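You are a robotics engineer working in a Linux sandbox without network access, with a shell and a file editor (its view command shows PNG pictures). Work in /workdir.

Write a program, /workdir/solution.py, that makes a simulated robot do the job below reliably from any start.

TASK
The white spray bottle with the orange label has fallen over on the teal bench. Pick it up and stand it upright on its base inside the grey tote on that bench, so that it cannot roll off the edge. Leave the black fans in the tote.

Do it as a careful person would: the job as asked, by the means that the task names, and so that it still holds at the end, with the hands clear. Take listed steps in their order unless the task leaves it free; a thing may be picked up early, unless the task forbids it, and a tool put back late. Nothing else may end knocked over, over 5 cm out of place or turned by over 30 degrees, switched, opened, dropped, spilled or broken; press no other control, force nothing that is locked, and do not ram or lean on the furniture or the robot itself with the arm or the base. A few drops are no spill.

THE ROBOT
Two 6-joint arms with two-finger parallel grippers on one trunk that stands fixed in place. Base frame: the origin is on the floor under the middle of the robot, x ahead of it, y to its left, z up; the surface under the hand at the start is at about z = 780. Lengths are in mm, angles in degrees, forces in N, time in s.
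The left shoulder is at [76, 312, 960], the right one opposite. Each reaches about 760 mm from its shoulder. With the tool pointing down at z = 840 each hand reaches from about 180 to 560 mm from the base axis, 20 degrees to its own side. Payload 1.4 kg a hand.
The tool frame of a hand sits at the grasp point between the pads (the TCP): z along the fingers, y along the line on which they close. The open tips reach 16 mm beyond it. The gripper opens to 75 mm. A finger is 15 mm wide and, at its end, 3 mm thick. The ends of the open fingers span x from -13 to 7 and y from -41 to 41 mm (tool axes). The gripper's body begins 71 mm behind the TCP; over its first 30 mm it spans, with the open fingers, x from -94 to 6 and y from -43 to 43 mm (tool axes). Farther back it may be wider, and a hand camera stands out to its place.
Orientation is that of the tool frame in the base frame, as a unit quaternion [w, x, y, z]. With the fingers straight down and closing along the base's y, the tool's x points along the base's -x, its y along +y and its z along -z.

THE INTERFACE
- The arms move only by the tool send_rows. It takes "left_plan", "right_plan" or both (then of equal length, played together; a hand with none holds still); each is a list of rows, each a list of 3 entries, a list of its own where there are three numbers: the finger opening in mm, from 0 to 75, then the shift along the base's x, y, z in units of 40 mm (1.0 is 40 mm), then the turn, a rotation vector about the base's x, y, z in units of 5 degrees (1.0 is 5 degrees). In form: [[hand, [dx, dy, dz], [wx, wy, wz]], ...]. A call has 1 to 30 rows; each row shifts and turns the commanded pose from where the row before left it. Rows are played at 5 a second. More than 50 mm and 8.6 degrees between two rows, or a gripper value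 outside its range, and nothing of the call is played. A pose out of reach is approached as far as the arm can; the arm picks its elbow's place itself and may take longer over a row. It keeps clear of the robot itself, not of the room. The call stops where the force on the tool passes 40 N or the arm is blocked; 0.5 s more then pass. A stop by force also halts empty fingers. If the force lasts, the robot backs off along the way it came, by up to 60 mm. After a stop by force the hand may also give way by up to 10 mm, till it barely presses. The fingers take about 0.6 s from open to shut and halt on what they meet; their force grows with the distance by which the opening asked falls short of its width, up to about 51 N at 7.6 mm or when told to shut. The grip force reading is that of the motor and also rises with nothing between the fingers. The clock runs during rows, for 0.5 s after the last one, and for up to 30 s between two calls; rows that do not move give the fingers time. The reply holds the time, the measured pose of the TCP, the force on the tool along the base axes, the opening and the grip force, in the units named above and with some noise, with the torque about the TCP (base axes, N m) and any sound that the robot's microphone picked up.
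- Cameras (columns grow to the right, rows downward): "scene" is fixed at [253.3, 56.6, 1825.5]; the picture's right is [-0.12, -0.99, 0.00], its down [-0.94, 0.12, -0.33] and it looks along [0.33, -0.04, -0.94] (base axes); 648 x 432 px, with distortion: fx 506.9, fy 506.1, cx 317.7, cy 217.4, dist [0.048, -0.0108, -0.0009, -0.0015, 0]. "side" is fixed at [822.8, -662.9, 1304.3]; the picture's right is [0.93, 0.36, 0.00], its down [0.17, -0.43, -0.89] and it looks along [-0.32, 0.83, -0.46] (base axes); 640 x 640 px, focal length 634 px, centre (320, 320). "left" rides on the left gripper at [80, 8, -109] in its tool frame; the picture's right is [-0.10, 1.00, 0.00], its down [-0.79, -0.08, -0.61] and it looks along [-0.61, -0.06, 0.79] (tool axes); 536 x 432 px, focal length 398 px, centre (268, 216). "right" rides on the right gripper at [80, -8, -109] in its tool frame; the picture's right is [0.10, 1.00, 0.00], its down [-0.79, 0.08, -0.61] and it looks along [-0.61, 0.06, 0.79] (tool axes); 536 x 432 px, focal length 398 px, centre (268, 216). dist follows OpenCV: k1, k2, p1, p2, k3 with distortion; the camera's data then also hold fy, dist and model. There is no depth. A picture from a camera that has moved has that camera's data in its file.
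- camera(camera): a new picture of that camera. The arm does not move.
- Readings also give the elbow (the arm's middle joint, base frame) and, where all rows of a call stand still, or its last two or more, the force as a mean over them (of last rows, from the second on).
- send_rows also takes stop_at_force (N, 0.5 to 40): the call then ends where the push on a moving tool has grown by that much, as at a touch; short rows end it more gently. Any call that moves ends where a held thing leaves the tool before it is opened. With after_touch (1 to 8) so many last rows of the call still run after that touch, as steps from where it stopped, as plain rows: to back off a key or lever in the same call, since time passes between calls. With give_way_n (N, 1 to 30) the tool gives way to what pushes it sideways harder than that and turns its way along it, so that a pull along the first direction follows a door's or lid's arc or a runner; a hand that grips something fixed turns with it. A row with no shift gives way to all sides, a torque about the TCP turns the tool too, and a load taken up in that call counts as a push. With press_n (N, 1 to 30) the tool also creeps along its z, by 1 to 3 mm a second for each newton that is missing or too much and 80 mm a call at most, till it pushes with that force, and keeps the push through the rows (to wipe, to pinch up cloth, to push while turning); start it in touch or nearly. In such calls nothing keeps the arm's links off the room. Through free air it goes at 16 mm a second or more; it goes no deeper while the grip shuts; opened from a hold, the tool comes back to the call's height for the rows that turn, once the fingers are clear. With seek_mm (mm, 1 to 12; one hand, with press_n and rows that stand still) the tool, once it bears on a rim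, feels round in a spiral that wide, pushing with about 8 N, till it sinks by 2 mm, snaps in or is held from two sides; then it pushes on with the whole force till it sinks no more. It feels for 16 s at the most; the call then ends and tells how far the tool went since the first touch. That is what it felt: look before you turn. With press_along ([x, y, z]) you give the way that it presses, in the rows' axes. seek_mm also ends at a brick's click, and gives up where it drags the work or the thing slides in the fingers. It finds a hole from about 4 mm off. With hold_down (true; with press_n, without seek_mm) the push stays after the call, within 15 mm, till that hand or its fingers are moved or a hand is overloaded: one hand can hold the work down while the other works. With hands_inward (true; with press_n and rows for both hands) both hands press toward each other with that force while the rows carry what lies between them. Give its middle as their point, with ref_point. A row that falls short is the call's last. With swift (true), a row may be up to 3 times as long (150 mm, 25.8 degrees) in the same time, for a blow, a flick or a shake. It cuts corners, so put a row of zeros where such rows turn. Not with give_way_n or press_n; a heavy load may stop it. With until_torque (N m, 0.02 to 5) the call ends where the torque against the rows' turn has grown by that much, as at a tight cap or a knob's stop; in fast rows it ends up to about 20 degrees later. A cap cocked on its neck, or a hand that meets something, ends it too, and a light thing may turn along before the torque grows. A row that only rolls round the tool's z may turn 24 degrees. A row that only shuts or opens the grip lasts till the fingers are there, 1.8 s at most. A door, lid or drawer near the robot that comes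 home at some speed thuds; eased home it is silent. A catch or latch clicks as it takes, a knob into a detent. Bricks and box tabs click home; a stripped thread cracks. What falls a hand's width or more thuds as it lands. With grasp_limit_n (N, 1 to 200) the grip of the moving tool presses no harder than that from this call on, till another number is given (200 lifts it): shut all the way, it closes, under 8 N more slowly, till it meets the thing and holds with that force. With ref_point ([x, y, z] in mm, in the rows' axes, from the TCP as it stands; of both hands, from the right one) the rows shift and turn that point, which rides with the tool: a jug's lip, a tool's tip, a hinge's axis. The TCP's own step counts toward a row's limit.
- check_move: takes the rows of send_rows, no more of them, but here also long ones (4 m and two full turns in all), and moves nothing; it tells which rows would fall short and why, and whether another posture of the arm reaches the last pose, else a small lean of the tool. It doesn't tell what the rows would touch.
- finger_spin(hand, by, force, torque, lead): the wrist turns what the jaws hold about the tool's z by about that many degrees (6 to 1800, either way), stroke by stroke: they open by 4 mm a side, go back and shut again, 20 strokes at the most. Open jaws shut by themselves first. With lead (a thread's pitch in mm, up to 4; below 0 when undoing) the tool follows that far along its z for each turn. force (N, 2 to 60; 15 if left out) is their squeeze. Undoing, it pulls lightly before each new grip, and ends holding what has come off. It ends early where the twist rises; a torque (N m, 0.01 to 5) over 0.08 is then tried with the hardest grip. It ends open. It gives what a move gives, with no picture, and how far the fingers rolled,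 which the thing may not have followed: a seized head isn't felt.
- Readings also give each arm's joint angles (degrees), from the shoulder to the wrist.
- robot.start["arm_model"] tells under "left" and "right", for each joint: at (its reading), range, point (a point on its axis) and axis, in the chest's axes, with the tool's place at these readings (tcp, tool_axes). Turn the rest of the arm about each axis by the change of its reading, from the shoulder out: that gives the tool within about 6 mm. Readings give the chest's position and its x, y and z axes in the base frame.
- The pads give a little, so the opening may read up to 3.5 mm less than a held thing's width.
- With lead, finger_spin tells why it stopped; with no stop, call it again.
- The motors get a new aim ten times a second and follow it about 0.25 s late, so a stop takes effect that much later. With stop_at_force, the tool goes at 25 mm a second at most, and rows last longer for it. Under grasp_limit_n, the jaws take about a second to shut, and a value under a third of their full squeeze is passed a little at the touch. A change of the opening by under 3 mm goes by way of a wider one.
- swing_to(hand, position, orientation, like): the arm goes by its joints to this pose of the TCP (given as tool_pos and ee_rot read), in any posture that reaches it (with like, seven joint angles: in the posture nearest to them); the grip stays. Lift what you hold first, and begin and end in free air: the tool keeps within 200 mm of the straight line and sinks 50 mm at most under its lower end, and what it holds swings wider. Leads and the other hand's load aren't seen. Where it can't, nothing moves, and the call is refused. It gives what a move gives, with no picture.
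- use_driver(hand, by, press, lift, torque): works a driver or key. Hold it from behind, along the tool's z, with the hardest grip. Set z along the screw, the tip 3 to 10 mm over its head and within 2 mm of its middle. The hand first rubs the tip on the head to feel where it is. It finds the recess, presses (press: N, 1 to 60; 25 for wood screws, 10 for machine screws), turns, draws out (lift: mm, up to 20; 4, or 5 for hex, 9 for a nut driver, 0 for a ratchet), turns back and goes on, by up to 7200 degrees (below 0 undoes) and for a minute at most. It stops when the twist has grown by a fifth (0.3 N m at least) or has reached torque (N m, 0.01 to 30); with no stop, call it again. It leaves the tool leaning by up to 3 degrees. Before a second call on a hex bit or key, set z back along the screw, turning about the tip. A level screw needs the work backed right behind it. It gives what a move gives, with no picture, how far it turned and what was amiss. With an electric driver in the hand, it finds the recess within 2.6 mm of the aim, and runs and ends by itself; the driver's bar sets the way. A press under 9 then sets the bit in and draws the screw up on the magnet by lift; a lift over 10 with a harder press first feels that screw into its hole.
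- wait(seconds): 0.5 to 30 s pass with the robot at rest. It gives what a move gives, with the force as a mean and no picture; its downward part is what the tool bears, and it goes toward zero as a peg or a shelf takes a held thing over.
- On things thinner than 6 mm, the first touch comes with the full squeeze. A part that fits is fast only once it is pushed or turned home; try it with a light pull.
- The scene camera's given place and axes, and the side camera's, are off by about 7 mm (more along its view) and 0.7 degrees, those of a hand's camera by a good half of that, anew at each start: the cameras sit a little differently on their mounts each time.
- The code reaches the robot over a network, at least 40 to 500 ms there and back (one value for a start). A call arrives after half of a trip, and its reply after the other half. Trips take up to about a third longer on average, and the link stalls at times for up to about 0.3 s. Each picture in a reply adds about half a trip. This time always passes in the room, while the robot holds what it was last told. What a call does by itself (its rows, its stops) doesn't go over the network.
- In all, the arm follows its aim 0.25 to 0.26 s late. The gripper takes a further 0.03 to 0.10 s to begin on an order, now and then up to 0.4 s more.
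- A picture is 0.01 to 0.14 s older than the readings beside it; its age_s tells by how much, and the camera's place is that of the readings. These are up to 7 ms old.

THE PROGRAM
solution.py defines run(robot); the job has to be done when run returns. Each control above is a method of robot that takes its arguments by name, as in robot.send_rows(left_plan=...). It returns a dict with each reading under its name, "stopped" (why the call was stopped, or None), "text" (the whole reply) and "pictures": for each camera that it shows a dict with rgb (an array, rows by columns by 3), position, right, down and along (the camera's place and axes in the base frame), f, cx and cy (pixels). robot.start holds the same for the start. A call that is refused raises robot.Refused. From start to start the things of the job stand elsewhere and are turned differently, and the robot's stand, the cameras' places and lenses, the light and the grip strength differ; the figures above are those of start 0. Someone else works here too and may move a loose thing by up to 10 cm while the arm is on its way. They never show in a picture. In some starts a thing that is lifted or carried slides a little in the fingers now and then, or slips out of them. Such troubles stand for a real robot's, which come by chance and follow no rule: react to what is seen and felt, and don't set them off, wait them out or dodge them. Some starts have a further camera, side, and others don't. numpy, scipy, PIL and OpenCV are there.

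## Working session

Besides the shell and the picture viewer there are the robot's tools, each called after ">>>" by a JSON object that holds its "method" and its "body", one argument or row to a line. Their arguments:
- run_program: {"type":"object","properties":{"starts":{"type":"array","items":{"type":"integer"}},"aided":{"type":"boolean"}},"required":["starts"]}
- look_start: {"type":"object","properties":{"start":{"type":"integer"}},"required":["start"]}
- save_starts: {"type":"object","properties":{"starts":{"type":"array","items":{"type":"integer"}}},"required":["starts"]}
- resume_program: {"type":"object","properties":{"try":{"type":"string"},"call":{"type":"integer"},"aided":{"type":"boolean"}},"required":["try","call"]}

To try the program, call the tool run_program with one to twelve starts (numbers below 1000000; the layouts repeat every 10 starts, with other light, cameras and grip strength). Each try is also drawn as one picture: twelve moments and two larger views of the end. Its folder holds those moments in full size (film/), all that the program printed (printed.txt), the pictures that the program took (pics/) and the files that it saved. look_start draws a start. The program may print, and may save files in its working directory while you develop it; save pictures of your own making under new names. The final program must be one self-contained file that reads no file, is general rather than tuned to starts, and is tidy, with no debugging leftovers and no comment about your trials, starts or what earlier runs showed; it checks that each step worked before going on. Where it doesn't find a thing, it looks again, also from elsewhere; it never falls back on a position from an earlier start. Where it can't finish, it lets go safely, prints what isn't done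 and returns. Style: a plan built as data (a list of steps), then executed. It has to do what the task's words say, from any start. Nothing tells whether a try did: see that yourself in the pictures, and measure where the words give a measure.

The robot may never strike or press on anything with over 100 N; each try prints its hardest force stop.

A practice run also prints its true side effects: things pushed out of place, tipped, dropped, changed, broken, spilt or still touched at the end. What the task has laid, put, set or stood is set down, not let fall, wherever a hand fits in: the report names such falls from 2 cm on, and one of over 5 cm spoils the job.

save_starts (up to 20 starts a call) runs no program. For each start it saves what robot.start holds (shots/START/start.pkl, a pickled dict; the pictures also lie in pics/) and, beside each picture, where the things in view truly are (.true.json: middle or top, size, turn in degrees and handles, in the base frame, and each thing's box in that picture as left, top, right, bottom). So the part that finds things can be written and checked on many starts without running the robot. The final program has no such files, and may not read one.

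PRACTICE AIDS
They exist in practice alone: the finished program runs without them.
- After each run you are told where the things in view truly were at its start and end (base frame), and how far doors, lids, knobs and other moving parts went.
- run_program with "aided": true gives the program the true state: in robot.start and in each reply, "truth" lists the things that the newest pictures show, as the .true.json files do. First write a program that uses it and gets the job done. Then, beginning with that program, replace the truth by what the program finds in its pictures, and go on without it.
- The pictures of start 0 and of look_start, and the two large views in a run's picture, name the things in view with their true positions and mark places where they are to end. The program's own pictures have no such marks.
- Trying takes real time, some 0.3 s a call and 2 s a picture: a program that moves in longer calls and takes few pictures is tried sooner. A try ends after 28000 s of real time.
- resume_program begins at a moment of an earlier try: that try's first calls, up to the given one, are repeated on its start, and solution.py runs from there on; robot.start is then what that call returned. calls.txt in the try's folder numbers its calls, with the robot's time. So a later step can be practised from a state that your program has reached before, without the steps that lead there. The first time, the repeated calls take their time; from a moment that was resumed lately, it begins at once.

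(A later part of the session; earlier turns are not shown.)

```bash
cd /workdir; f(){ grep -v "^Step\|at \[ 3[01].\.  4\|at \[ 30.\. -4" runs/$1/dev.txt | cut -c1-215; }; f 022_start37 | sed -n '12,80p'
```

```text
     fingers (58.0,) gap 57.6 force 0.1 at [512. 232. 882.]
     move l t=68.2 n=3 w=0.0 at [494. 226. 961.] err [-0.   0.5 -1.1] [-0.   0.4  0.2] dq [-0.1  0.2 -0.3  0.6  0.   0.2] gap 57.6
   look True scene tote (array([632.,  67.]), 15.1, [[695.0, 77.0], [733.0, -40.0], [679.0, 197.0]]) bottle [527. 163. 807.] up [48. 17. 26.] yaw -71 | mid err [4. 3. 2.] 22s
   way 2.54 left seat [  0.   0. 198.] az 90 ang 65.0->92.5 end [514. 158. 784.] up [-0. -0. 57.] yaw -72 top 807 lean 4 1s
     move l t=96.4 n=1 w=0.0 at [ 602.  189. 1013.] err [ 1.8 -2.1  2. ] [-0.4 -0.8  0. ] dq [ 0.1 -0.2  0.3 -0.8 -0.   0.2] gap 49.9
     sight a=0.84 moved [-3.8 -7.1  5.4] [-0.1 -0.1 -0.2] tcp_b [  -2.4 -139.1  167.3] z_b [ 0.2 55.5 14.1] | err head [ 0. -6.  9.] base [ 1. -1.  5.] rot [ 1.1 -0.7 -0.8] true tilt 63.7
     move l t=100.5 n=3 w=0.0 at [668. 207. 951.] err [ 2.3 -0.1  2.3] [-0.3 -0.5  0. ] dq [-0.1  0.2 -0.6 -0.1 -0.2  0.1] gap 49.9
     sight a=0.86 moved [-3.1  0.3 -4.6] [-0.6 -0.2  0.5] tcp_b [  2.8 -55.6 204.7] z_b [ 0.3 51.8 24.5] | err head [-4. -4.  4.] base [-3. -2.  0.] rot [ 0.6 -0.8 -0.2] true tilt 63.7
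     move l t=103.0 n=3 w=0.0 at [685. 215. 902.] err [ 1.1 -0.7  2.8] [-0.2 -0.6  0.2] dq [ 0.1 -0.2  0.1 -0.4  0.2  0.3] gap 49.9
     sight a=0.97 moved [ 1.  -1.9 -1.2] [ 0.4 -0.2  0.3] tcp_b [ -1.1  -5.2 199.4] z_b [ 0.5 51.8 24.4] | err head [-3. -5.  3.] base [-2. -1. -2.] rot [ 1.6 -0.7 -0.4] true tilt 63.7
     move l t=104.6 n=1 w=0.0 at [684. 210. 897.] err [-0.3 -1.6 -0.3] [ 0.4  0.3 -0.2] dq [ 0.2  0.3 -0.5  0.5  0.2 -0.3] gap 49.9
     sight a=0.96 moved [-0.8 -3.4 -0.1] [0.4 0.2 0.1] tcp_b [ -1.6  -1.2 198. ] z_b [ 0.3 52.  24.1] | err head [ -4. -10.   2.] base [-4. -5. -2.] rot [ 1.6 -0.4 -0.5] true tilt 63.7
     skew [-3.  -0.8 -0.1] offs [[-8.0, -13.0, -1.0], [-8.0, -13.0, -1.0]] miss [ 0.5  1.8 -0.2]
     fingers (0, 20.0) gap 30.6 force 16.7 at [685. 209. 897.]
     sight a=0.94 moved [-1.   0.6  0.1] [0.2 0.  0.1] tcp_b [ -0.3  -0.2 198.7] z_b [ 0.5 52.  24.1] | err head [ -5. -11.   2.] base [-4. -8. -1.] rot [ 1.2 -0.6 -0.3] true tilt 63.7
     move l t=116.5 n=15 w=0.0 at [501. 146. 972.] err [-2.1  0.7 -9.4] [ 0.4  1.6 -0.4] dq [-0.1  0.2  0.5  1.5 -0.6  0.9] gap 30.6
     sight a=0.87 moved [-10.6  -3.4   2.9] [ 0.8 -4.6 -0.8] tcp_b [ -0.1   8.9 194.7] z_b [-0.7 56.9 -7.1] | err head [-4. -7. -9.] base [-3. -5. -9.] rot [ 0.4 -0.3 -0.5] true tilt 2.9
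     observe [502. 149. 776.] up [-3. -1. 57.] yaw -73 skew [-2.7 -0.5  0.1] offs [[-9.0, -10.0, -9.0], [-1.0, -1.0, -10.0]] fans 3 tote [625.  60.] | err head [-4. -6. -9.] base [-4. -4. -9.] rot [ 0.5 -0.1 -0.2] t
     move l t=119.2 n=4 w=0.0 at [509. 152. 970.] err [-0.8  0.9 -0.2] [0.2 0.  0.1] dq [ 0.  -0.1  0.2 -0.2  0.1 -0.2] gap 30.6
     sight a=0.84 moved [ 0.7 -0.1  0.7] [ 0.  -0.6  0.5] tcp_b [ -0.3   8.3 193.9] z_b [-0.2 56.8 -7.7] | err head [-4. -5. -8.] base [-2. -3. -8.] rot [ 0.5 -0.5  0.4] true tilt 0.3
     observe [500. 149. 773.] up [ 0. -0. 57.] yaw -73 skew [-1.7 -1.1  0.5] offs [[-10.0, -10.0, -14.0], [1.0, -1.0, -19.0]] fans 3 tote [624.  60.] | err head [ -4.  -6. -11.] base [ -5.  -4. -11.] rot [ 0.4  0.2 
     fingers (50,) gap 49.6 force 0.1 at [509. 150. 972.]
     move l t=125.2 n=8 w=0.0 at [ 404.  118. 1010.] err [-1.7  0.9 -1.3] [ 0.3  0.1 -0.2] dq [ 0.1 -0.2  0.6 -0.4  0.  -0.3] gap 49.6
   look True scene tote (array([631.,  67.]), 15.2, [[694.0, 77.0], [677.0, 197.0], [735.0, -39.0]]) bottle [509. 159. 784.] up [ 0. -0. 57.] yaw -73 | err head [ 4.  4. -0.] base [ 4.  6. -0.] rot [ 0.3  0.1 -0.6] 
   shove 0.22 pinched False hold [-166.  150.  872.] move [ 74.7 -34.9] -15.5 0s
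     move l t=152.8 n=1 w=0.0 at [ 407.  188. 1077.] err [ 0.5 -2.6  5.1] [-0.2 -0.9 -0.8] dq [ 0.3 -0.3 -0.4 -0.2 -0.3 -0.4] gap 57.7
     sight a=0.88 moved [-11.8  -1.1  -5.7] [0.6 0.4 1. ] tcp_b [-58.  -76.5 297.9] z_b [ 26.6  36.  -35.7] | err head [-7.  3. -6.] base [-9.  6. -6.] rot [0.8 0.4 0.4] true tilt 0.3
     move l t=159.2 n=2 w=0.0 at [351. 144. 890.] err [-1.2  0.3 -3.6] [ 0.3  0.3 -0.5] dq [ 0.   0.4  0.5 -0.8 -0.3 -0.5] gap 57.7
     move l t=162.2 n=3 w=0.0 at [421. 161. 868.] err [ 0.1  0.2 -0.7] [-0.3 -0.6  0.5] dq [ 0.2  0.4  0.3 -1.   0.6  0.4] gap 57.7
     move l t=167.6 n=7 w=0.0 at [524. 205. 862.] err [-12.4   7.5  -6.3] [2.2 2.2 1.8] dq [ 0.5 -1.2  1.4  2.5  2.7 -0.2] gap 57.8
     fingers (58.0,) gap 57.8 force 0.3 at [524. 205. 862.]
     move l t=171.4 n=3 w=0.0 at [460. 202. 891.] err [4.8 0.4 0.7] [-0.5 -0.3 -0.7] dq [-0.8  0.6 -0.5 -0.7 -1.5 -0.4] gap 57.7
   look True scene tote (array([689.,  74.]), 4.5, [[754.0, 72.0], [772.0, -50.0], [762.0, 193.0]]) bottle [587. 187. 784.] up [ 0.  0. 57.] yaw -84 | err head [ 4.  3. -0.] base [ 4.  5. -0.] rot [ 0.6  0.1 -0.5] t
   shove 0.19 pinched False hold [-166.  150.  872.] move [ 21.1 -22.7] -4.8 0s
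     move l t=192.6 n=1 w=0.0 at [ 470.  210. 1049.] err [ 1.8 -2.1 -2.8] [ 0.   0.3 -0.6] dq [ 0.   0.7 -0.2 -0.2 -0.5 -0.3] gap 57.7
     sight a=0.80 moved [-10.8  -8.5  -5.7] [-0.1 -0.8  1.7] tcp_b [-46.4 -99.4 272.4] z_b [ 17.6  45.8 -29.6] | err head [-7. -6. -6.] base [-4. -3. -6.] rot [ 0.5 -0.7  1.2] true tilt 0.6
     move l t=197.4 n=2 w=0.0 at [426. 191. 885.] err [-0.6 -0.8 -2. ] [ 0.2  0.5 -0.2] dq [ 0.1  0.3 -0.2  0.4 -0.1  0. ] gap 57.7
     move l t=200.5 n=3 w=0.0 at [499. 196. 863.] err [1.3 0.4 0.8] [-0.2 -0.3  0.1] dq [-0.1  0.1 -0.  -0.4 -0.   0. ] gap 57.7
     move l t=202.9 n=7 w=0.0 at [523. 192. 860.] err [-9.8  3.  -2.3] [1.5 1.2 0.9] dq [ 0.7 -1.3  1.3  1.5  1.8 -0.2] gap 57.7
     fingers (58.0,) gap 57.7 force 0.2 at [523. 192. 860.]
     move l t=206.6 n=3 w=0.0 at [458. 190. 887.] err [ 4.7 -0.1  0.5] [-0.4 -0.2 -0.5] dq [-0.7  0.7 -0.6 -0.5 -1.2 -0.3] gap 57.7
   look True scene tote (array([689.,  74.]), 4.3, [[754.0, 72.0], [763.0, 193.0], [772.0, -50.0]]) bottle [587. 187. 784.] up [-0. -0. 57.] yaw -84 | err head [ 5.  3. -0.] base [ 5.  5. -0.] rot [ 0.5  0.1 -0.6] t
   shove 0.19 pinched False hold [-166.  150.  872.] move [ 20.9 -22.6] -4.6 0s
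     move l t=227.2 n=1 w=0.0 at [ 471.  212. 1049.] err [ 2.1  0.2 -3.2] [ 0.2  0.5 -0. ] dq [-0.1  0.8 -0.4  0.1 -0.  -0.2] gap 57.7
     sight a=0.81 moved [-16.6 -15.5 -10.1] [0.1 0.4 0.5] tcp_b [-52.9 -94.8 274.1] z_b [ 16.   46.9 -28.8] | err head [-11. -12. -10.] base [-13. -10. -10.] rot [ 0.6  0.5 -0.1] true tilt 0.5
     move l t=231.7 n=2 w=0.0 at [426. 187. 886.] err [-1.6 -0.6 -3.1] [-0.   0.3  0. ] dq [ 0.2  0.4  0.3 -0.3  0.2  0.3] gap 57.7
     move l t=234.7 n=3 w=0.0 at [498. 193. 863.] err [-0.4  0.4 -1.4] [-0.2 -0.1  0.3] dq [ 0.   0.2  0.2 -0.4  0.2  0.3] gap 57.7
     move l t=237.1 n=7 w=0.0 at [524. 187. 863.] err [-8.1  1.7 -1.5] [0.8 0.9 0.5] dq [ 0.5 -1.1  1.2  1.   1.  -0. ] gap 57.7
     fingers (58.0,) gap 57.7 force 0.2 at [524. 187. 863.]
     move l t=240.9 n=3 w=0.0 at [458. 185. 887.] err [ 2.9 -0.7 -1.2] [-0.2  0.6 -0.5] dq [-0.5  0.6 -0.9  0.8 -1.1 -0.1] gap 57.7
   look True scene tote (array([689.,  74.]), 4.5, [[754.0, 72.0], [772.0, -50.0], [762.0, 196.0]]) bottle [587. 187. 784.] up [ 0.  0. 57.] yaw -84 | err head [ 5.  3. -0.] base [ 5.  5. -0.] rot [ 0.5  0.1 -0.7] t
   shove 0.19 pinched False hold [-166.  150.  872.] move [ 21.1 -22.7] -4.8 0s
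     move l t=261.6 n=1 w=0.0 at [ 470.  212. 1047.] err [ 1.   0.1 -5.3] [0.3 0.7 0.1] dq [ 0.1  0.7  0.1 -0.   0.2 -0.1] gap 57.7
     sight a=0.78 moved [-15.4 -18.   -7.7] [-0.2 -0.5  0.2] tcp_b [-54.5 -96.1 271.4] z_b [ 15.4  46.5 -29.7] | err head [-11. -15.  -8.] base [ -9. -13.  -8.] rot [ 0.4 -0.4 -0.5] true tilt 0.5
     move l t=266.3 n=2 w=0.0 at [423. 187. 884.] err [-1.8 -0.2 -2.3] [0.1 0.2 0. ] dq [ 0.2  0.2  0.3 -0.2  0.2  0.2] gap 57.7
     move l t=269.3 n=3 w=0.0 at [496. 193. 860.] err [-0.7  0.7 -2. ] [0.1 0.1 0.3] dq [ 0.   0.3  0.1 -0.2  0.3  0.1] gap 57.7
     move l t=271.7 n=7 w=0.0 at [523. 188. 858.] err [-8.5  2.2 -3.5] [1.1 1.4 0.5] dq [ 0.5 -0.9  1.   1.6  1.1 -0.1] gap 57.7
     fingers (58.0,) gap 57.7 force 0.0 at [523. 188. 858.]
     move l t=275.5 n=3 w=0.0 at [458. 187. 884.] err [ 3.6 -0.2 -0.5] [-0.6  0.2 -0.7] dq [-0.8  0.5 -0.6 -0.1 -1.6 -0.2] gap 57.7
   look True scene tote (array([690.,  74.]), 4.3, [[754.0, 72.0], [763.0, 193.0], [772.0, -50.0]]) bottle [588. 187. 784.] up [-0. -0. 57.] yaw -84 | err head [ 4.  3. -0.] base [ 4.  6. -0.] rot [ 0.6  0.1 -0.8] t
   shove 0.19 pinched False hold [-166.  150.  872.] move [ 20.6 -22.6] -4.6 0s
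     move l t=296.4 n=1 w=0.0 at [ 470.  209. 1049.] err [ 0.8 -3.1 -3.3] [ 0.2  0.4 -0.9] dq [ 0.3  0.6 -0.  -0.1 -0.4 -0.4] gap 57.7
     sight a=0.74 moved [-17.  -17.8 -10.7] [ 0.2  0.1 -0.1] tcp_b [-50.8 -96.1 275.1] z_b [ 16.1  46.8 -28.9] | err head [-13. -15. -11.] base [-13. -11. -11.] rot [ 0.8  0.2 -0.9] true tilt 0.6
     move l t=301.0 n=2 w=0.0 at [426. 187. 885.] err [-1.7 -1.3 -1.9] [ 0.1  0.3 -0.3] dq [ 0.2  0.1  0.2  0.1 -0.1 -0. ] gap 57.7
     move l t=304.0 n=3 w=0.0 at [499. 191. 862.] err [ 0.5 -1.4 -0.5] [ 0.1 -0.1 -0.2] dq [ 0.2  0.3 -0.1 -0.4  0.  -0.2] gap 57.7
     move l t=306.4 n=7 w=0.0 at [524. 186. 859.] err [-8.2  1.8 -2.9] [1.3 1.1 0.7] dq [ 0.7 -0.9  1.   1.3  1.6 -0.1] gap 57.7
     fingers (58.0,) gap 57.7 force 0.2 at [524. 186. 859.]
     move l t=310.2 n=3 w=0.0 at [457. 186. 884.] err [ 2.5  0.9 -1.3] [-0.6  0.6 -0.5] dq [-0.9  0.3 -0.6  0.6 -1.6 -0. ] gap 57.7
   look True scene tote (array([690.,  74.]), 4.3, [[754.0, 72.0], [772.0, -50.0], [763.0, 193.0]]) bottle [588. 187. 784.] up [ 0.  0. 57.] yaw -84 | err head [ 4.  3. -0.] base [ 4.  4. -0.] rot [ 0.1  0.  -0.8] t
```

```bash
cd /workdir; f(){ grep -v "^Step\|at \[ 3[01].\.  4\|at \[ 30.\. -4" runs/$1/dev.txt | cut -c1-215; }; f 022_start27 | sed -n '12,56p'
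```

```text
   look True scene tote (array([643.,  29.]), 16.8, [[700.0, 42.0], [746.0, -79.0], [683.0, 162.0]]) bottle [539. 123. 808.] up [48. 19. 26.] yaw -70 | mid err [  9. -14.   0.] 20s
   way 2.80 left seat [  0.   0. 198.] az 90 ang 62.5->92.5 end [526. 117. 784.] up [-0. -0. 57.] yaw -73 top 808 lean 4 1s
     move l t=96.4 n=1 w=0.0 at [ 606.  159. 1015.] err [ 1.2 -2.8  3.9] [-0.  -0.7 -0.2] dq [ 0.3  0.2 -0.9  0.1  0.2 -0.1] gap 49.8
     sight a=0.88 moved [12.1  9.6 -0.7] [ 1.2 -0.1  0.5] tcp_b [   5.1 -158.6  148.5] z_b [ 1.5 55.3 15. ] | err head [21. -4. -0.] base [22. -5. -2.] rot [-1.  -0.8 -0.3] true tilt 63.3
     move l t=101.4 n=3 w=0.0 at [694. 184. 946.] err [ 1.4 -2.4  5.2] [-0.1 -0.3  0.3] dq [ 0.3  0.6 -2.2  1.4  0.4  0.4] gap 49.8
     sight a=0.88 moved [1.2 4.1 0.5] [ 0.4 -0.6  0.3] tcp_b [  6.2 -56.5 197.9] z_b [ 0.2 51.  26.1] | err head [22. -7. -1.] base [24. -8. -3.] rot [-1.7 -1.3 -0.5] true tilt 63.3
     move l t=104.1 n=3 w=0.0 at [715. 193. 895.] err [ 1.3 -0.   1.1] [-0.1 -0.5  0. ] dq [-0.  -0.1  0.3 -0.7 -0.  -0. ] gap 49.8
     sight a=0.95 moved [4.5 3.1 0.4] [ 0.5 -0.1  0.6] tcp_b [  1.8  -4.2 193.8] z_b [ 0.9 50.8 26.5] | err head [25. -5. -3.] base [26. -8. -4.] rot [-1.7 -0.8 -0.2] true tilt 63.3
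     move l t=105.8 n=1 w=0.0 at [718. 194. 894.] err [-0.2  0.8 -0.1] [-0.2 -0.2 -0.2] dq [-0.1 -0.7  1.5 -1.1 -0.4 -0.1] gap 49.8
     sight a=0.91 moved [-5.2 -1.7 -0.5] [-0.2  0.3 -0.2] tcp_b [ -0.6   0.3 202.2] z_b [ 0.2 50.6 26.9] | err head [ 20. -10.  -5.] base [ 19. -11.  -2.] rot [-2.4 -0.4 -0.9] true tilt 63.3
     move l t=107.7 n=1 w=0.0 at [716. 192. 893.] err [ 2.6 -0.4 -1.3] [-0.  -0.1 -0.1] dq [-0.   1.  -1.6  0.4 -0.1 -0.1] gap 49.8
     move l t=108.9 n=1 w=0.0 at [712. 193. 888.] err [-1.4  0.7 -6.2] [0.2 0.5 0. ] dq [-0.   0.2  0.7 -0.4  0.  -0.1] gap 49.8
     sight a=0.95 moved [ 4.2 -0.9  1.3] [ 0.  -0.4 -0.2] tcp_b [ -3.9   2.4 189.6] z_b [-0.5 51.2 25.8] | err head [ 25. -10.  -2.] base [ 25. -11.  -3.] rot [-2.1 -1.  -1. ] true tilt 63.3
     move l t=110.9 n=1 w=0.0 at [714. 192. 894.] err [-2.8 -0.4 -0.5] [ 0.2  0.7 -0. ] dq [ 0.1 -0.2  0.   0.9  0.1  0. ] gap 49.8
     move l t=112.2 n=1 w=0.0 at [717. 193. 893.] err [ 0.2  1.3 -1.2] [0.2 0.  0. ] dq [-0.1 -0.   0.4 -0.4  0.  -0.2] gap 49.8
Setback: the pads do not get to their seat
     fingers (50,) gap 49.8 force 0.0 at [717. 194. 894.]
     move l t=116.9 n=8 w=0.0 at [665. 183. 983.] err [-3.5 -0.5 -8.7] [0.7 1.5 0.2] dq [ 0.3  0.7 -0.1  1.2  0.6  0.1] gap 49.8
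   look True scene tote (array([643.,  29.]), 16.8, [[700.0, 42.0], [746.0, -79.0], [683.0, 162.0]]) bottle [539. 123. 808.] up [48. 19. 26.] yaw -70 | mid err [  9. -14.   0.] 15s
   way 3.05 left seat [  0.   0. 198.] az 90 ang 62.5->92.5 end [525. 117. 784.] up [-0. -0. 57.] yaw -73 top 808 lean 4 0s
     move l t=146.5 n=1 w=0.0 at [ 605.  161. 1013.] err [-0.5 -1.3  1.8] [-0.1 -0.  -0.2] dq [ 0.1  0.  -0.5  0.4 -0.1 -0.1] gap 49.8
     sight a=0.87 moved [ 8.5 -1.7 -6.1] [-0.6  0.6 -0.2] tcp_b [  -1.9 -158.4  151.9] z_b [-0.1 55.1 15.7] | err head [ 18. -14.  -7.] base [ 17. -18.  -3.] rot [-3.  -0.1 -0.6] true tilt 63.3
     move l t=151.5 n=3 w=0.0 at [694. 184. 945.] err [ 2.  -0.9  5.9] [-0.2 -0.9  0.4] dq [ 0.1  0.  -0.8  0.   0.5  0.3] gap 49.8
     sight a=0.89 moved [-1.   3.4  1. ] [ 0.1 -0.3  0.1] tcp_b [  5.3 -55.1 200.6] z_b [ 0.  50.6 26.9] | err head [20. -8. -2.] base [ 21. -11.  -2.] rot [-2.3 -0.9 -0.4] true tilt 63.3
     move l t=154.4 n=3 w=0.0 at [713. 192. 898.] err [ 1.2 -0.4  3.3] [-0.2 -0.5 -0.3] dq [-0.  -0.4  0.3 -0.5 -0.3 -0.2] gap 49.8
     sight a=0.94 moved [5.8 3.3 0.3] [ 0.6 -0.3  0.5] tcp_b [  2.   -6.9 193.4] z_b [ 1.1 50.9 26.3] | err head [25. -5. -2.] base [27. -9. -3.] rot [-1.8 -1.   0.1] true tilt 63.3
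     move l t=156.4 n=1 w=0.0 at [717. 194. 893.] err [-0.2  0.5 -1. ] [ 0.1  0.3 -0.4] dq [-0.1  0.1 -0.1  0.2 -0.3 -0.4] gap 49.8
     sight a=0.92 moved [ 0.2  0.2 -0.2] [0.2 0.1 0.2] tcp_b [ -0.5  -1.2 196.4] z_b [ 0.5 50.9 26.3] | err head [24. -7. -4.] base [ 25. -11.  -3.] rot [-2.2 -0.6 -0.2] true tilt 63.3
     skew [-2.4 -3.5  3.1] offs [[16.0, 4.0, -4.0], [16.0, 4.0, -4.0]] miss [-0.5  0.3 -0.8]
     fingers (0, 20.0) gap 32.3 force 18.1 at [718. 193. 893.]
     sight a=0.93 moved [-0.3 -0.1  0. ] [0.1 0.1 0.3] tcp_b [ -0.8  -0.8 196.8] z_b [ 0.6 51.  26.2] | err head [25. -8. -4.] base [ 25. -10.  -3.] rot [-2.1 -0.5 -0.5] true tilt 63.3
     move l t=168.6 n=15 w=0.0 at [540. 128. 987.] err [1.1 6.7 8.5] [ 0.  -0.8  1.1] dq [-0.6 -0.9 -0.  -0.3  0.5 -0.7] gap 33.2
     sight a=0.71 moved [ 0.5 -1.3 -2.2] [-3.4  5.7 -3.9] tcp_b [ -1.2  -2.4 200. ] z_b [-3.9 57.   4. ] | err head [ 12. -13.   2.] base [ 32. -11.  -1.] rot [-0.6 -5.2 -8.1] true tilt 10.4
     observe [501. 140. 771.] up [ 8.  3. 57.] yaw -68 skew [4.5 4.3 6.9] offs [[-2.0, 25.0, -25.0], [2.0, 11.0, -15.0]] fans 3 tote [628.  53.] | err head [  2.   9. -16.] base [  7.  13. -17.] rot [ 0.8 -1.3 -0.2]
     move l t=172.9 n=4 w=0.0 at [498. 136. 965.] err [-0.8 -4.3 -6.7] [ 0.   0.8 -1.2] dq [ 0.3  0.2  0.3  1.4 -0.8  1.5] gap 33.2
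     sight a=0.66 moved [ 0.4  0.2 -0.2] [ 0.  -0.9 -0.1] tcp_b [ -1.2  -2.7 200.3] z_b [-3.9 57.1  3.2] | err head [  6.   7. -20.] base [  4.   6. -20.] rot [-0.3  0.4 -1.2] true tilt 0.6
     observe [500. 141. 768.] up [-0. -0. 57.] yaw -67 skew [2.9 5.7 5.2] offs [[-2.0, 24.0, -22.0], [5.0, 10.0, -14.0]] fans 3 tote [630.  52.] | err head [  4.  11. -16.] base [  4.  12. -16.] rot [0.2 0.1 0.2] tr
     fingers (50,) gap 50.1 force 0.1 at [493. 138. 970.]
     move l t=180.1 n=8 w=0.0 at [ 393.   89. 1082.] err [-1.3  0.4  0.3] [ 5.1  3.3 -0.3] dq [ 0.1 -1.9 -0.2  9.1 -0.2  0.9] gap 50.1
   look True scene tote (array([643.,  29.]), 17.0, [[700.0, 42.0], [682.0, 162.0], [746.0, -79.0]]) bottle [504. 114. 784.] up [ 0. -0. 57.] yaw -72 | err head [  9. -13.  -0.] base [  9. -12.  -0.] rot [0.3 0.1 0.
   shove 0.22 pinched False hold [-166.  150.  872.] move [ 74.8 -15.1] -16.4 0s
     move l t=204.8 n=1 w=0.0 at [ 391.  160. 1053.] err [-1.6 -1.3  1.3] [-0.1 -0.5  0.2] dq [ 0.6 -0.5  0.4 -0.3  0.8  0.3] gap 57.9
     sight a=0.85 moved [ -3.8  42.5 -30.9] [1.8 4.9 8.4] tcp_b [ -57.1 -103.6  290.2] z_b [ 39.   34.7 -23.6] | err head [ 10.  28. -31.] base [-12.  36. -30.] rot [2.1 5.  8.6] true tilt 0.3
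     move l t=215.8 n=3 w=0.0 at [382. 106. 893.] err [-0.1 -0.7 -1.3] [-0.1  0.1  0.1] dq [ 0.   0.3 -0.1  0.1 -0.1  0.4] gap 57.9
     move l t=218.8 n=3 w=0.0 at [448. 127. 870.] err [-0.1  0.9 -0.1] [-0.2 -0.4  0.5] dq [ 0.   0.   0.3 -0.5  0.4  0.4] gap 57.9
```

```bash
cd /workdir; ls; wc -l src/*.py; cat dev/build.sh; cat dev/ed.py; cat src/10_geom.py src/20_things.py
```

```text
dev
pics
runs
shots
solution.py
src
src_v1
src_v2
src_v3
start0
  132 src/10_geom.py
  160 src/20_things.py
  100 src/30_chain.py
  314 src/40_vision.py
  335 src/50_planning.py
  146 src/60_arm.py
  455 src/70_job.py
 1642 total
#!/bin/bash
cd /workdir
if [ "$1" = final ]; then cat src/[1-8]*.py > solution.py; else cat src/[1-8]*.py dev/hook.py $2 > solution.py; fi
python3 -c "import ast;ast.parse(open('solution.py').read())" && wc -l solution.py
def sub(p,old,new):
    s=open(p).read();assert s.count(old)==1,(p,old,s.count(old));open(p,'w').write(s.replace(old,new))
def cut(p,a,b,new):
    s=open(p).read();i=s.index(a);j=s.index(b,i) if b else len(s);open(p,'w').write(s[:i]+new+s[j:])
import itertools
import re
from dataclasses import dataclass, replace
from functools import cached_property, reduce

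import cv2
import numpy as np
from scipy import ndimage
from scipy.interpolate import make_interp_spline
from scipy.spatial import ConvexHull
from scipy.spatial.transform import Rotation

# ------------------------------------------------------------------ geometry
# Lengths are in mm and angles in degrees. A pose is a 4 x 4 matrix; most
# helpers also take stacks of them.

X, Y, Z = 0, 1, 2
UP = np.array([0.0, 0.0, 1.0])
inv = np.linalg.inv


def norm(v):
    return np.sqrt(np.einsum("...i,...i", v, v))


def shift(x=0.0, y=0.0, z=0.0):
    at = np.stack(np.broadcast_arrays(x, y, z), -1)
    T = np.tile(np.eye(4), at.shape[:-1] + (1, 1))
    T[..., :3, 3] = at
    return T


def turn(axis, angle):
    angle = np.radians(angle)
    i, j = (axis + 1) % 3, (axis + 2) % 3
    T = np.tile(np.eye(4), np.shape(angle) + (1, 1))
    T[..., i, i] = T[..., j, j] = np.cos(angle)
    T[..., j, i], T[..., i, j] = np.sin(angle), -np.sin(angle)
    return T


def apply(T, points):
    """A point, or rows of points, of frame T in the axes of its parent."""
    points = np.asarray(points, float)
    if points.ndim == 1:
        return T[..., :3, :3] @ points + T[..., :3, 3]
    return points @ np.swapaxes(T[..., :3, :3], -1, -2) + T[..., None, :3, 3]


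def rotvec(T):
    return np.degrees(Rotation.from_matrix(T[..., :3, :3]).as_rotvec())


def turned(T, vector, point):
    """T after a rotation (a rotation vector) about a point."""
    R = np.eye(4)
    R[:3, :3] = cv2.Rodrigues(np.radians(np.asarray(vector, float)))[0]
    return shift(*point) @ R @ shift(*-np.asarray(point)) @ T


def between(A, B, count):
    """Poses along the straight way from A to B, without A itself."""
    spin, step = rotvec(B @ inv(A)), B[:3, 3] - A[:3, 3]
    return np.array([shift(*step * part) @ turned(A, spin * part, A[:3, 3])
                     for part in np.arange(1, count + 1) / count])


def tilt(T):
    """The angle between a frame's z and the vertical."""
    return np.degrees(np.arccos(np.clip(T[..., 2, 2], -1, 1)))


def righting(T):
    """The smallest rotation vector that makes a frame's z vertical."""
    axis = np.cross(T[:3, 2], UP)
    return axis / max(norm(axis), 1e-9) * tilt(T)


def bearing(v):
    return np.degrees(np.arctan2(v[..., 1], v[..., 0]))


def resampled(rows, at):
    """Rows blended linearly, at fractional row numbers."""
    return make_interp_spline(np.arange(len(rows)), rows, k=1)(at)


def wrap(angle):
    return (angle + 180) % 360 - 180


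def box(xs, ys, zs):
    return np.array(list(itertools.product(xs, ys, zs)), float)


def ring(z, a, b, squareness=2.0, count=24):
    """Points on an oval of half-axes a and b round the z axis."""
    t = np.arange(count) * 2 * np.pi / count
    xy = np.column_stack([np.cos(t), np.sin(t)])
    xy = np.sign(xy) * np.abs(xy) ** (2 / squareness) * [a, b]
    return np.column_stack([xy, np.full(count, z)])


def drum(radius, z0, z1, count=24):
    return np.vstack([ring(z, radius, radius, count=count) for z in (z0, z1)])


def slab(outline, half, bevel):
    """A plate with this outline in the xz plane and bevelled edges."""
    outer = np.array(outline, float)
    away = outer - outer.mean(0)
    inner = outer - bevel * away / np.abs(away).max(0)
    return np.array([(x, side * y, z) for side in (-1, 1)
                     for rim, y in ((outer, half - bevel), (inner, half))
                     for x, z in rim])


def faces(solid):
    """The outward planes of the convex hull of some points."""
    return np.unique(ConvexHull(solid).equations.round(4), axis=0)


def cloud(solids, spacing):
    """Points spread through convex solids, their corners among them."""
    corners = np.vstack(solids)
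    lines = [np.linspace(a, b, int(norm(a - b) / spacing) + 2)
             for solid in solids for a, b in itertools.combinations(solid, 2)]
    points = np.vstack(lines)
    cells = np.round(points / spacing)
    return np.vstack([corners, points[np.unique(cells, axis=0, return_index=True)[1]]])


# ---------------------------------------------------------------- the bottle
# Its frame: origin in the middle of the base, z up through the neck, the
# nozzle toward -x, the front label toward -y.

WHITE, ORANGE = 1, 2
WEIGHT = 8.0
BALANCE = np.array([0.0, 0.0, 85.0])
NECK = np.array([0.0, 0.0, 198.0])
MIDDLE = np.array([0.0, 0.0, 135.0])
SECTIONS = [  # z, half width along x, half width along y
    (0, 47, 25), (5, 52, 28.4), (12, 52.5, 29), (98, 52, 29), (110, 49.7, 27.5),
    (120, 45.3, 25.3), (135, 37.5, 21), (150, 29.5, 19.7), (165, 21.5, 20),
    (180, 14, 14.4), (186, 14, 14), (209, 13.6, 13.5)]
SQUARENESS = 2.7


def bottle_solids():
    """The bottle as convex pieces with their colours, the belly first."""
    rings = [ring(z, a, b, np.interp(z, [120, 180], [SQUARENESS, 2])) for z, a, b in SECTIONS]
    body = [np.vstack(rings[i:j + 1]) for i, j in ((0, 5), (5, 6), (6, 8), (8, 9), (9, 11))]
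    head = [slab(outline, 11.8, 1.5) for outline in (
        [(-44.5, 249), (-43.5, 270), (22, 267), (31, 259.5), (14, 237), (-10.5, 238)],
        [(10.5, 237.5), (21, 267), (31, 259.5), (39, 229.5), (33.5, 225.5)])]
    collar = [drum(16.1, 208.5, 226), drum(10.7, 226, 238)]
    nozzle = [slab([(-58.5, 252), (-58.5, 266.5), (-44.5, 266.5), (-44.5, 252)], 7.5, 1)]
    trigger = [slab(outline, 6.6, 1) for outline in (
        [(-40.5, 246.5), (-32, 244.5), (-40, 222), (-47, 221)],
        [(-39.5, 222), (-47, 222), (-43.5, 201.5), (-39, 201)])]
    return ([(piece, WHITE) for piece in body + head]
            + [(piece, ORANGE) for piece in collar + nozzle + trigger])


def label_strips():
    """The orange parts of both labels as flat strips, with their normals."""
    strips = []
    for side, x0, x1, z0, z1 in ((-1, -47.5, 47.5, 13, 98), (1, -44.5, 44.5, 79, 86),
                                 (1, -44.5, -41, 17, 79), (1, 41, 44.5, 17, 79)):
        xs = np.linspace(x0, x1, int((x1 - x0) / 15) + 2)
        ys = side * 29 * (1 - np.abs(xs / 52) ** SQUARENESS) ** (1 / SQUARENESS)
        for a, b in itertools.pairwise(zip(xs, ys)):
            normal = side * np.array([a[1] - b[1], b[0] - a[0], 0])
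            strips.append((np.array([(*end, z) for end in (a, b) for z in (z0, z1)]), normal))
    return strips


class BottleModel:
    """The bottle's shape, for drawing it and for keeping clear of it."""

    CELL, CORNER = 2.0, np.array([-110.0, -80.0, -50.0])

    def __init__(self):
        solids, strips = bottle_solids(), label_strips()
        self.solids = [piece for piece, _ in solids]
        pieces = self.solids + [piece for piece, _ in strips]
        self.corners = np.vstack(pieces)
        self.starts = np.cumsum([0] + [len(piece) for piece in pieces])
        self.colour = np.array([0] + [c for _, c in solids] + [ORANGE] * len(strips), np.uint8)
        self.centres = np.array([piece.mean(0) for piece in pieces])
        self.normals = np.array([normal for _, normal in strips])
        self.points = np.vstack([ring(*section, SQUARENESS, 12) for section in
                                 SECTIONS[::2] + [(40, 52, 29), (70, 52, 29), (98, 52, 29)]]
                                + [cloud(self.solids[5:], 25)[::4]])
        self.field = self._distance_field()

    def _distance_field(self):
        grid = np.indices((110, 80, 185)).transpose(1, 2, 3, 0) * self.CELL + self.CORNER
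        free = np.ones(grid.shape[:3], bool)
        for solid in self.solids:
            low, high = ((f(solid, 0) - self.CORNER) // self.CELL for f in (np.min, np.max))
            part = tuple(slice(int(a), int(b) + 2) for a, b in zip(low, high))
            planes = faces(solid)
            free[part] &= (grid[part] @ planes[:, :3].T + planes[:, 3]).max(-1) > 0.5
        outside, inside = (ndimage.distance_transform_edt(m, self.CELL) for m in (free, ~free))
        return (outside - inside).astype(np.float32)

    def distance(self, bottle, points):
        """How far points are from the bottle at this pose; below 0 inside it."""
        cells = (apply(inv(bottle), points) - self.CORNER) / self.CELL
        nearest = np.clip(np.round(cells), 0, np.array(self.field.shape) - 1).astype(int)
        return self.field[tuple(np.moveaxis(nearest, -1, 0))] + self.CELL * np.maximum(
            norm(cells - nearest) - 1, 0) * 0.5

    def lowest(self, bottle):
        return apply(bottle, self.corners)[..., 2].min(-1)

    def back_to_front(self, eye):
        """The pieces that an eye (in the bottle's frame) may see, in painting order."""
        count = len(self.solids)
        depth = norm(self.centres - eye)
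        depth[count:] = depth[0] - 0.01
        facing = ((eye - self.centres[count:]) * self.normals).sum(1) > 0
        shown = np.concatenate([np.ones(count, bool), facing])
        return [i for i in np.argsort(-depth) if shown[i]]


BOTTLE = BottleModel()

# ------------------------------------------------------------ bench and tote
# The tote's frame: origin under its middle at z = 0, y along its length.

BENCH, TOTE_FLOOR, RIM = 780.0, 784.0, 900.0
TOTE_OUTER, TOTE_INNER = np.array([150.0, 200.0]), np.array([134.0, 184.0])
RIM_WIDTH = 12.0
FAN_RADIUS, FAN_TOP = 47.0, 802.0
STAND = box((-60, 178), (-425, 425), (830, 895))


def beyond(a, b):
    """Signed distance from a shape, given those along two directions square to each other."""
    return np.sqrt(np.maximum(a, 0) ** 2 + np.maximum(b, 0) ** 2) + np.minimum(np.maximum(a, b), 0)


def outside_box(points, half):
    """Signed distance from a box or rectangle round the origin."""
    overs = [np.abs(points[..., i]) - extent for i, extent in enumerate(half)]
    return reduce(beyond, overs)


@dataclass
class Room:
    """What stands on the bench besides the bottle."""
    tote: np.ndarray
    fans: np.ndarray

    def moved(self, move):
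        """The room after a move of the tote, which takes the fans along."""
        return Room(move @ self.tote, self.fans @ move[:2, :2].T + move[:2, 3])

    def in_tote(self, points):
        """How far inside the tote's walls points are, seen from above."""
        return -outside_box(apply(inv(self.tote), points)[..., :2], TOTE_INNER)

    def floor_under(self, point):
        return TOTE_FLOOR if self.in_tote(point) > 0 else BENCH

    def distance(self, points):
        """How far points are from the tote's walls, the fans and the robot's stand."""
        flat = apply(inv(self.tote), points)[..., :2]
        wall = np.maximum(outside_box(flat, TOTE_OUTER), -outside_box(flat, TOTE_INNER))
        gap = beyond(wall, points[..., 2] - RIM)
        for fan in self.fans:
            across = norm(points[..., :2] - fan) - FAN_RADIUS
            gap = np.minimum(gap, beyond(across, points[..., 2] - FAN_TOP))
        return np.minimum(gap, outside_box(points - STAND.mean(0), np.ptp(STAND, axis=0) / 2))

    def headroom(self, points):
        """The same, with the bench counted in."""
        return np.minimum(self.distance(points), points[..., 2] - BENCH)

    def gap_to(self, bottles):
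        """How far the bottle is from all that, at each of some poses."""
        return self.distance(apply(bottles, BOTTLE.points)).min(-1)

    def walls(self):
        (x0, y0), (x1, y1) = TOTE_OUTER - RIM_WIDTH, TOTE_OUTER
        spans = [((s * x0, s * x1), (-y1, y1)) for s in (-1, 1)]
        spans += [((-x1, x1), (s * y0, s * y1)) for s in (-1, 1)]
        return [apply(self.tote, box(xs, ys, (BENCH, RIM))) for xs, ys in spans]
```

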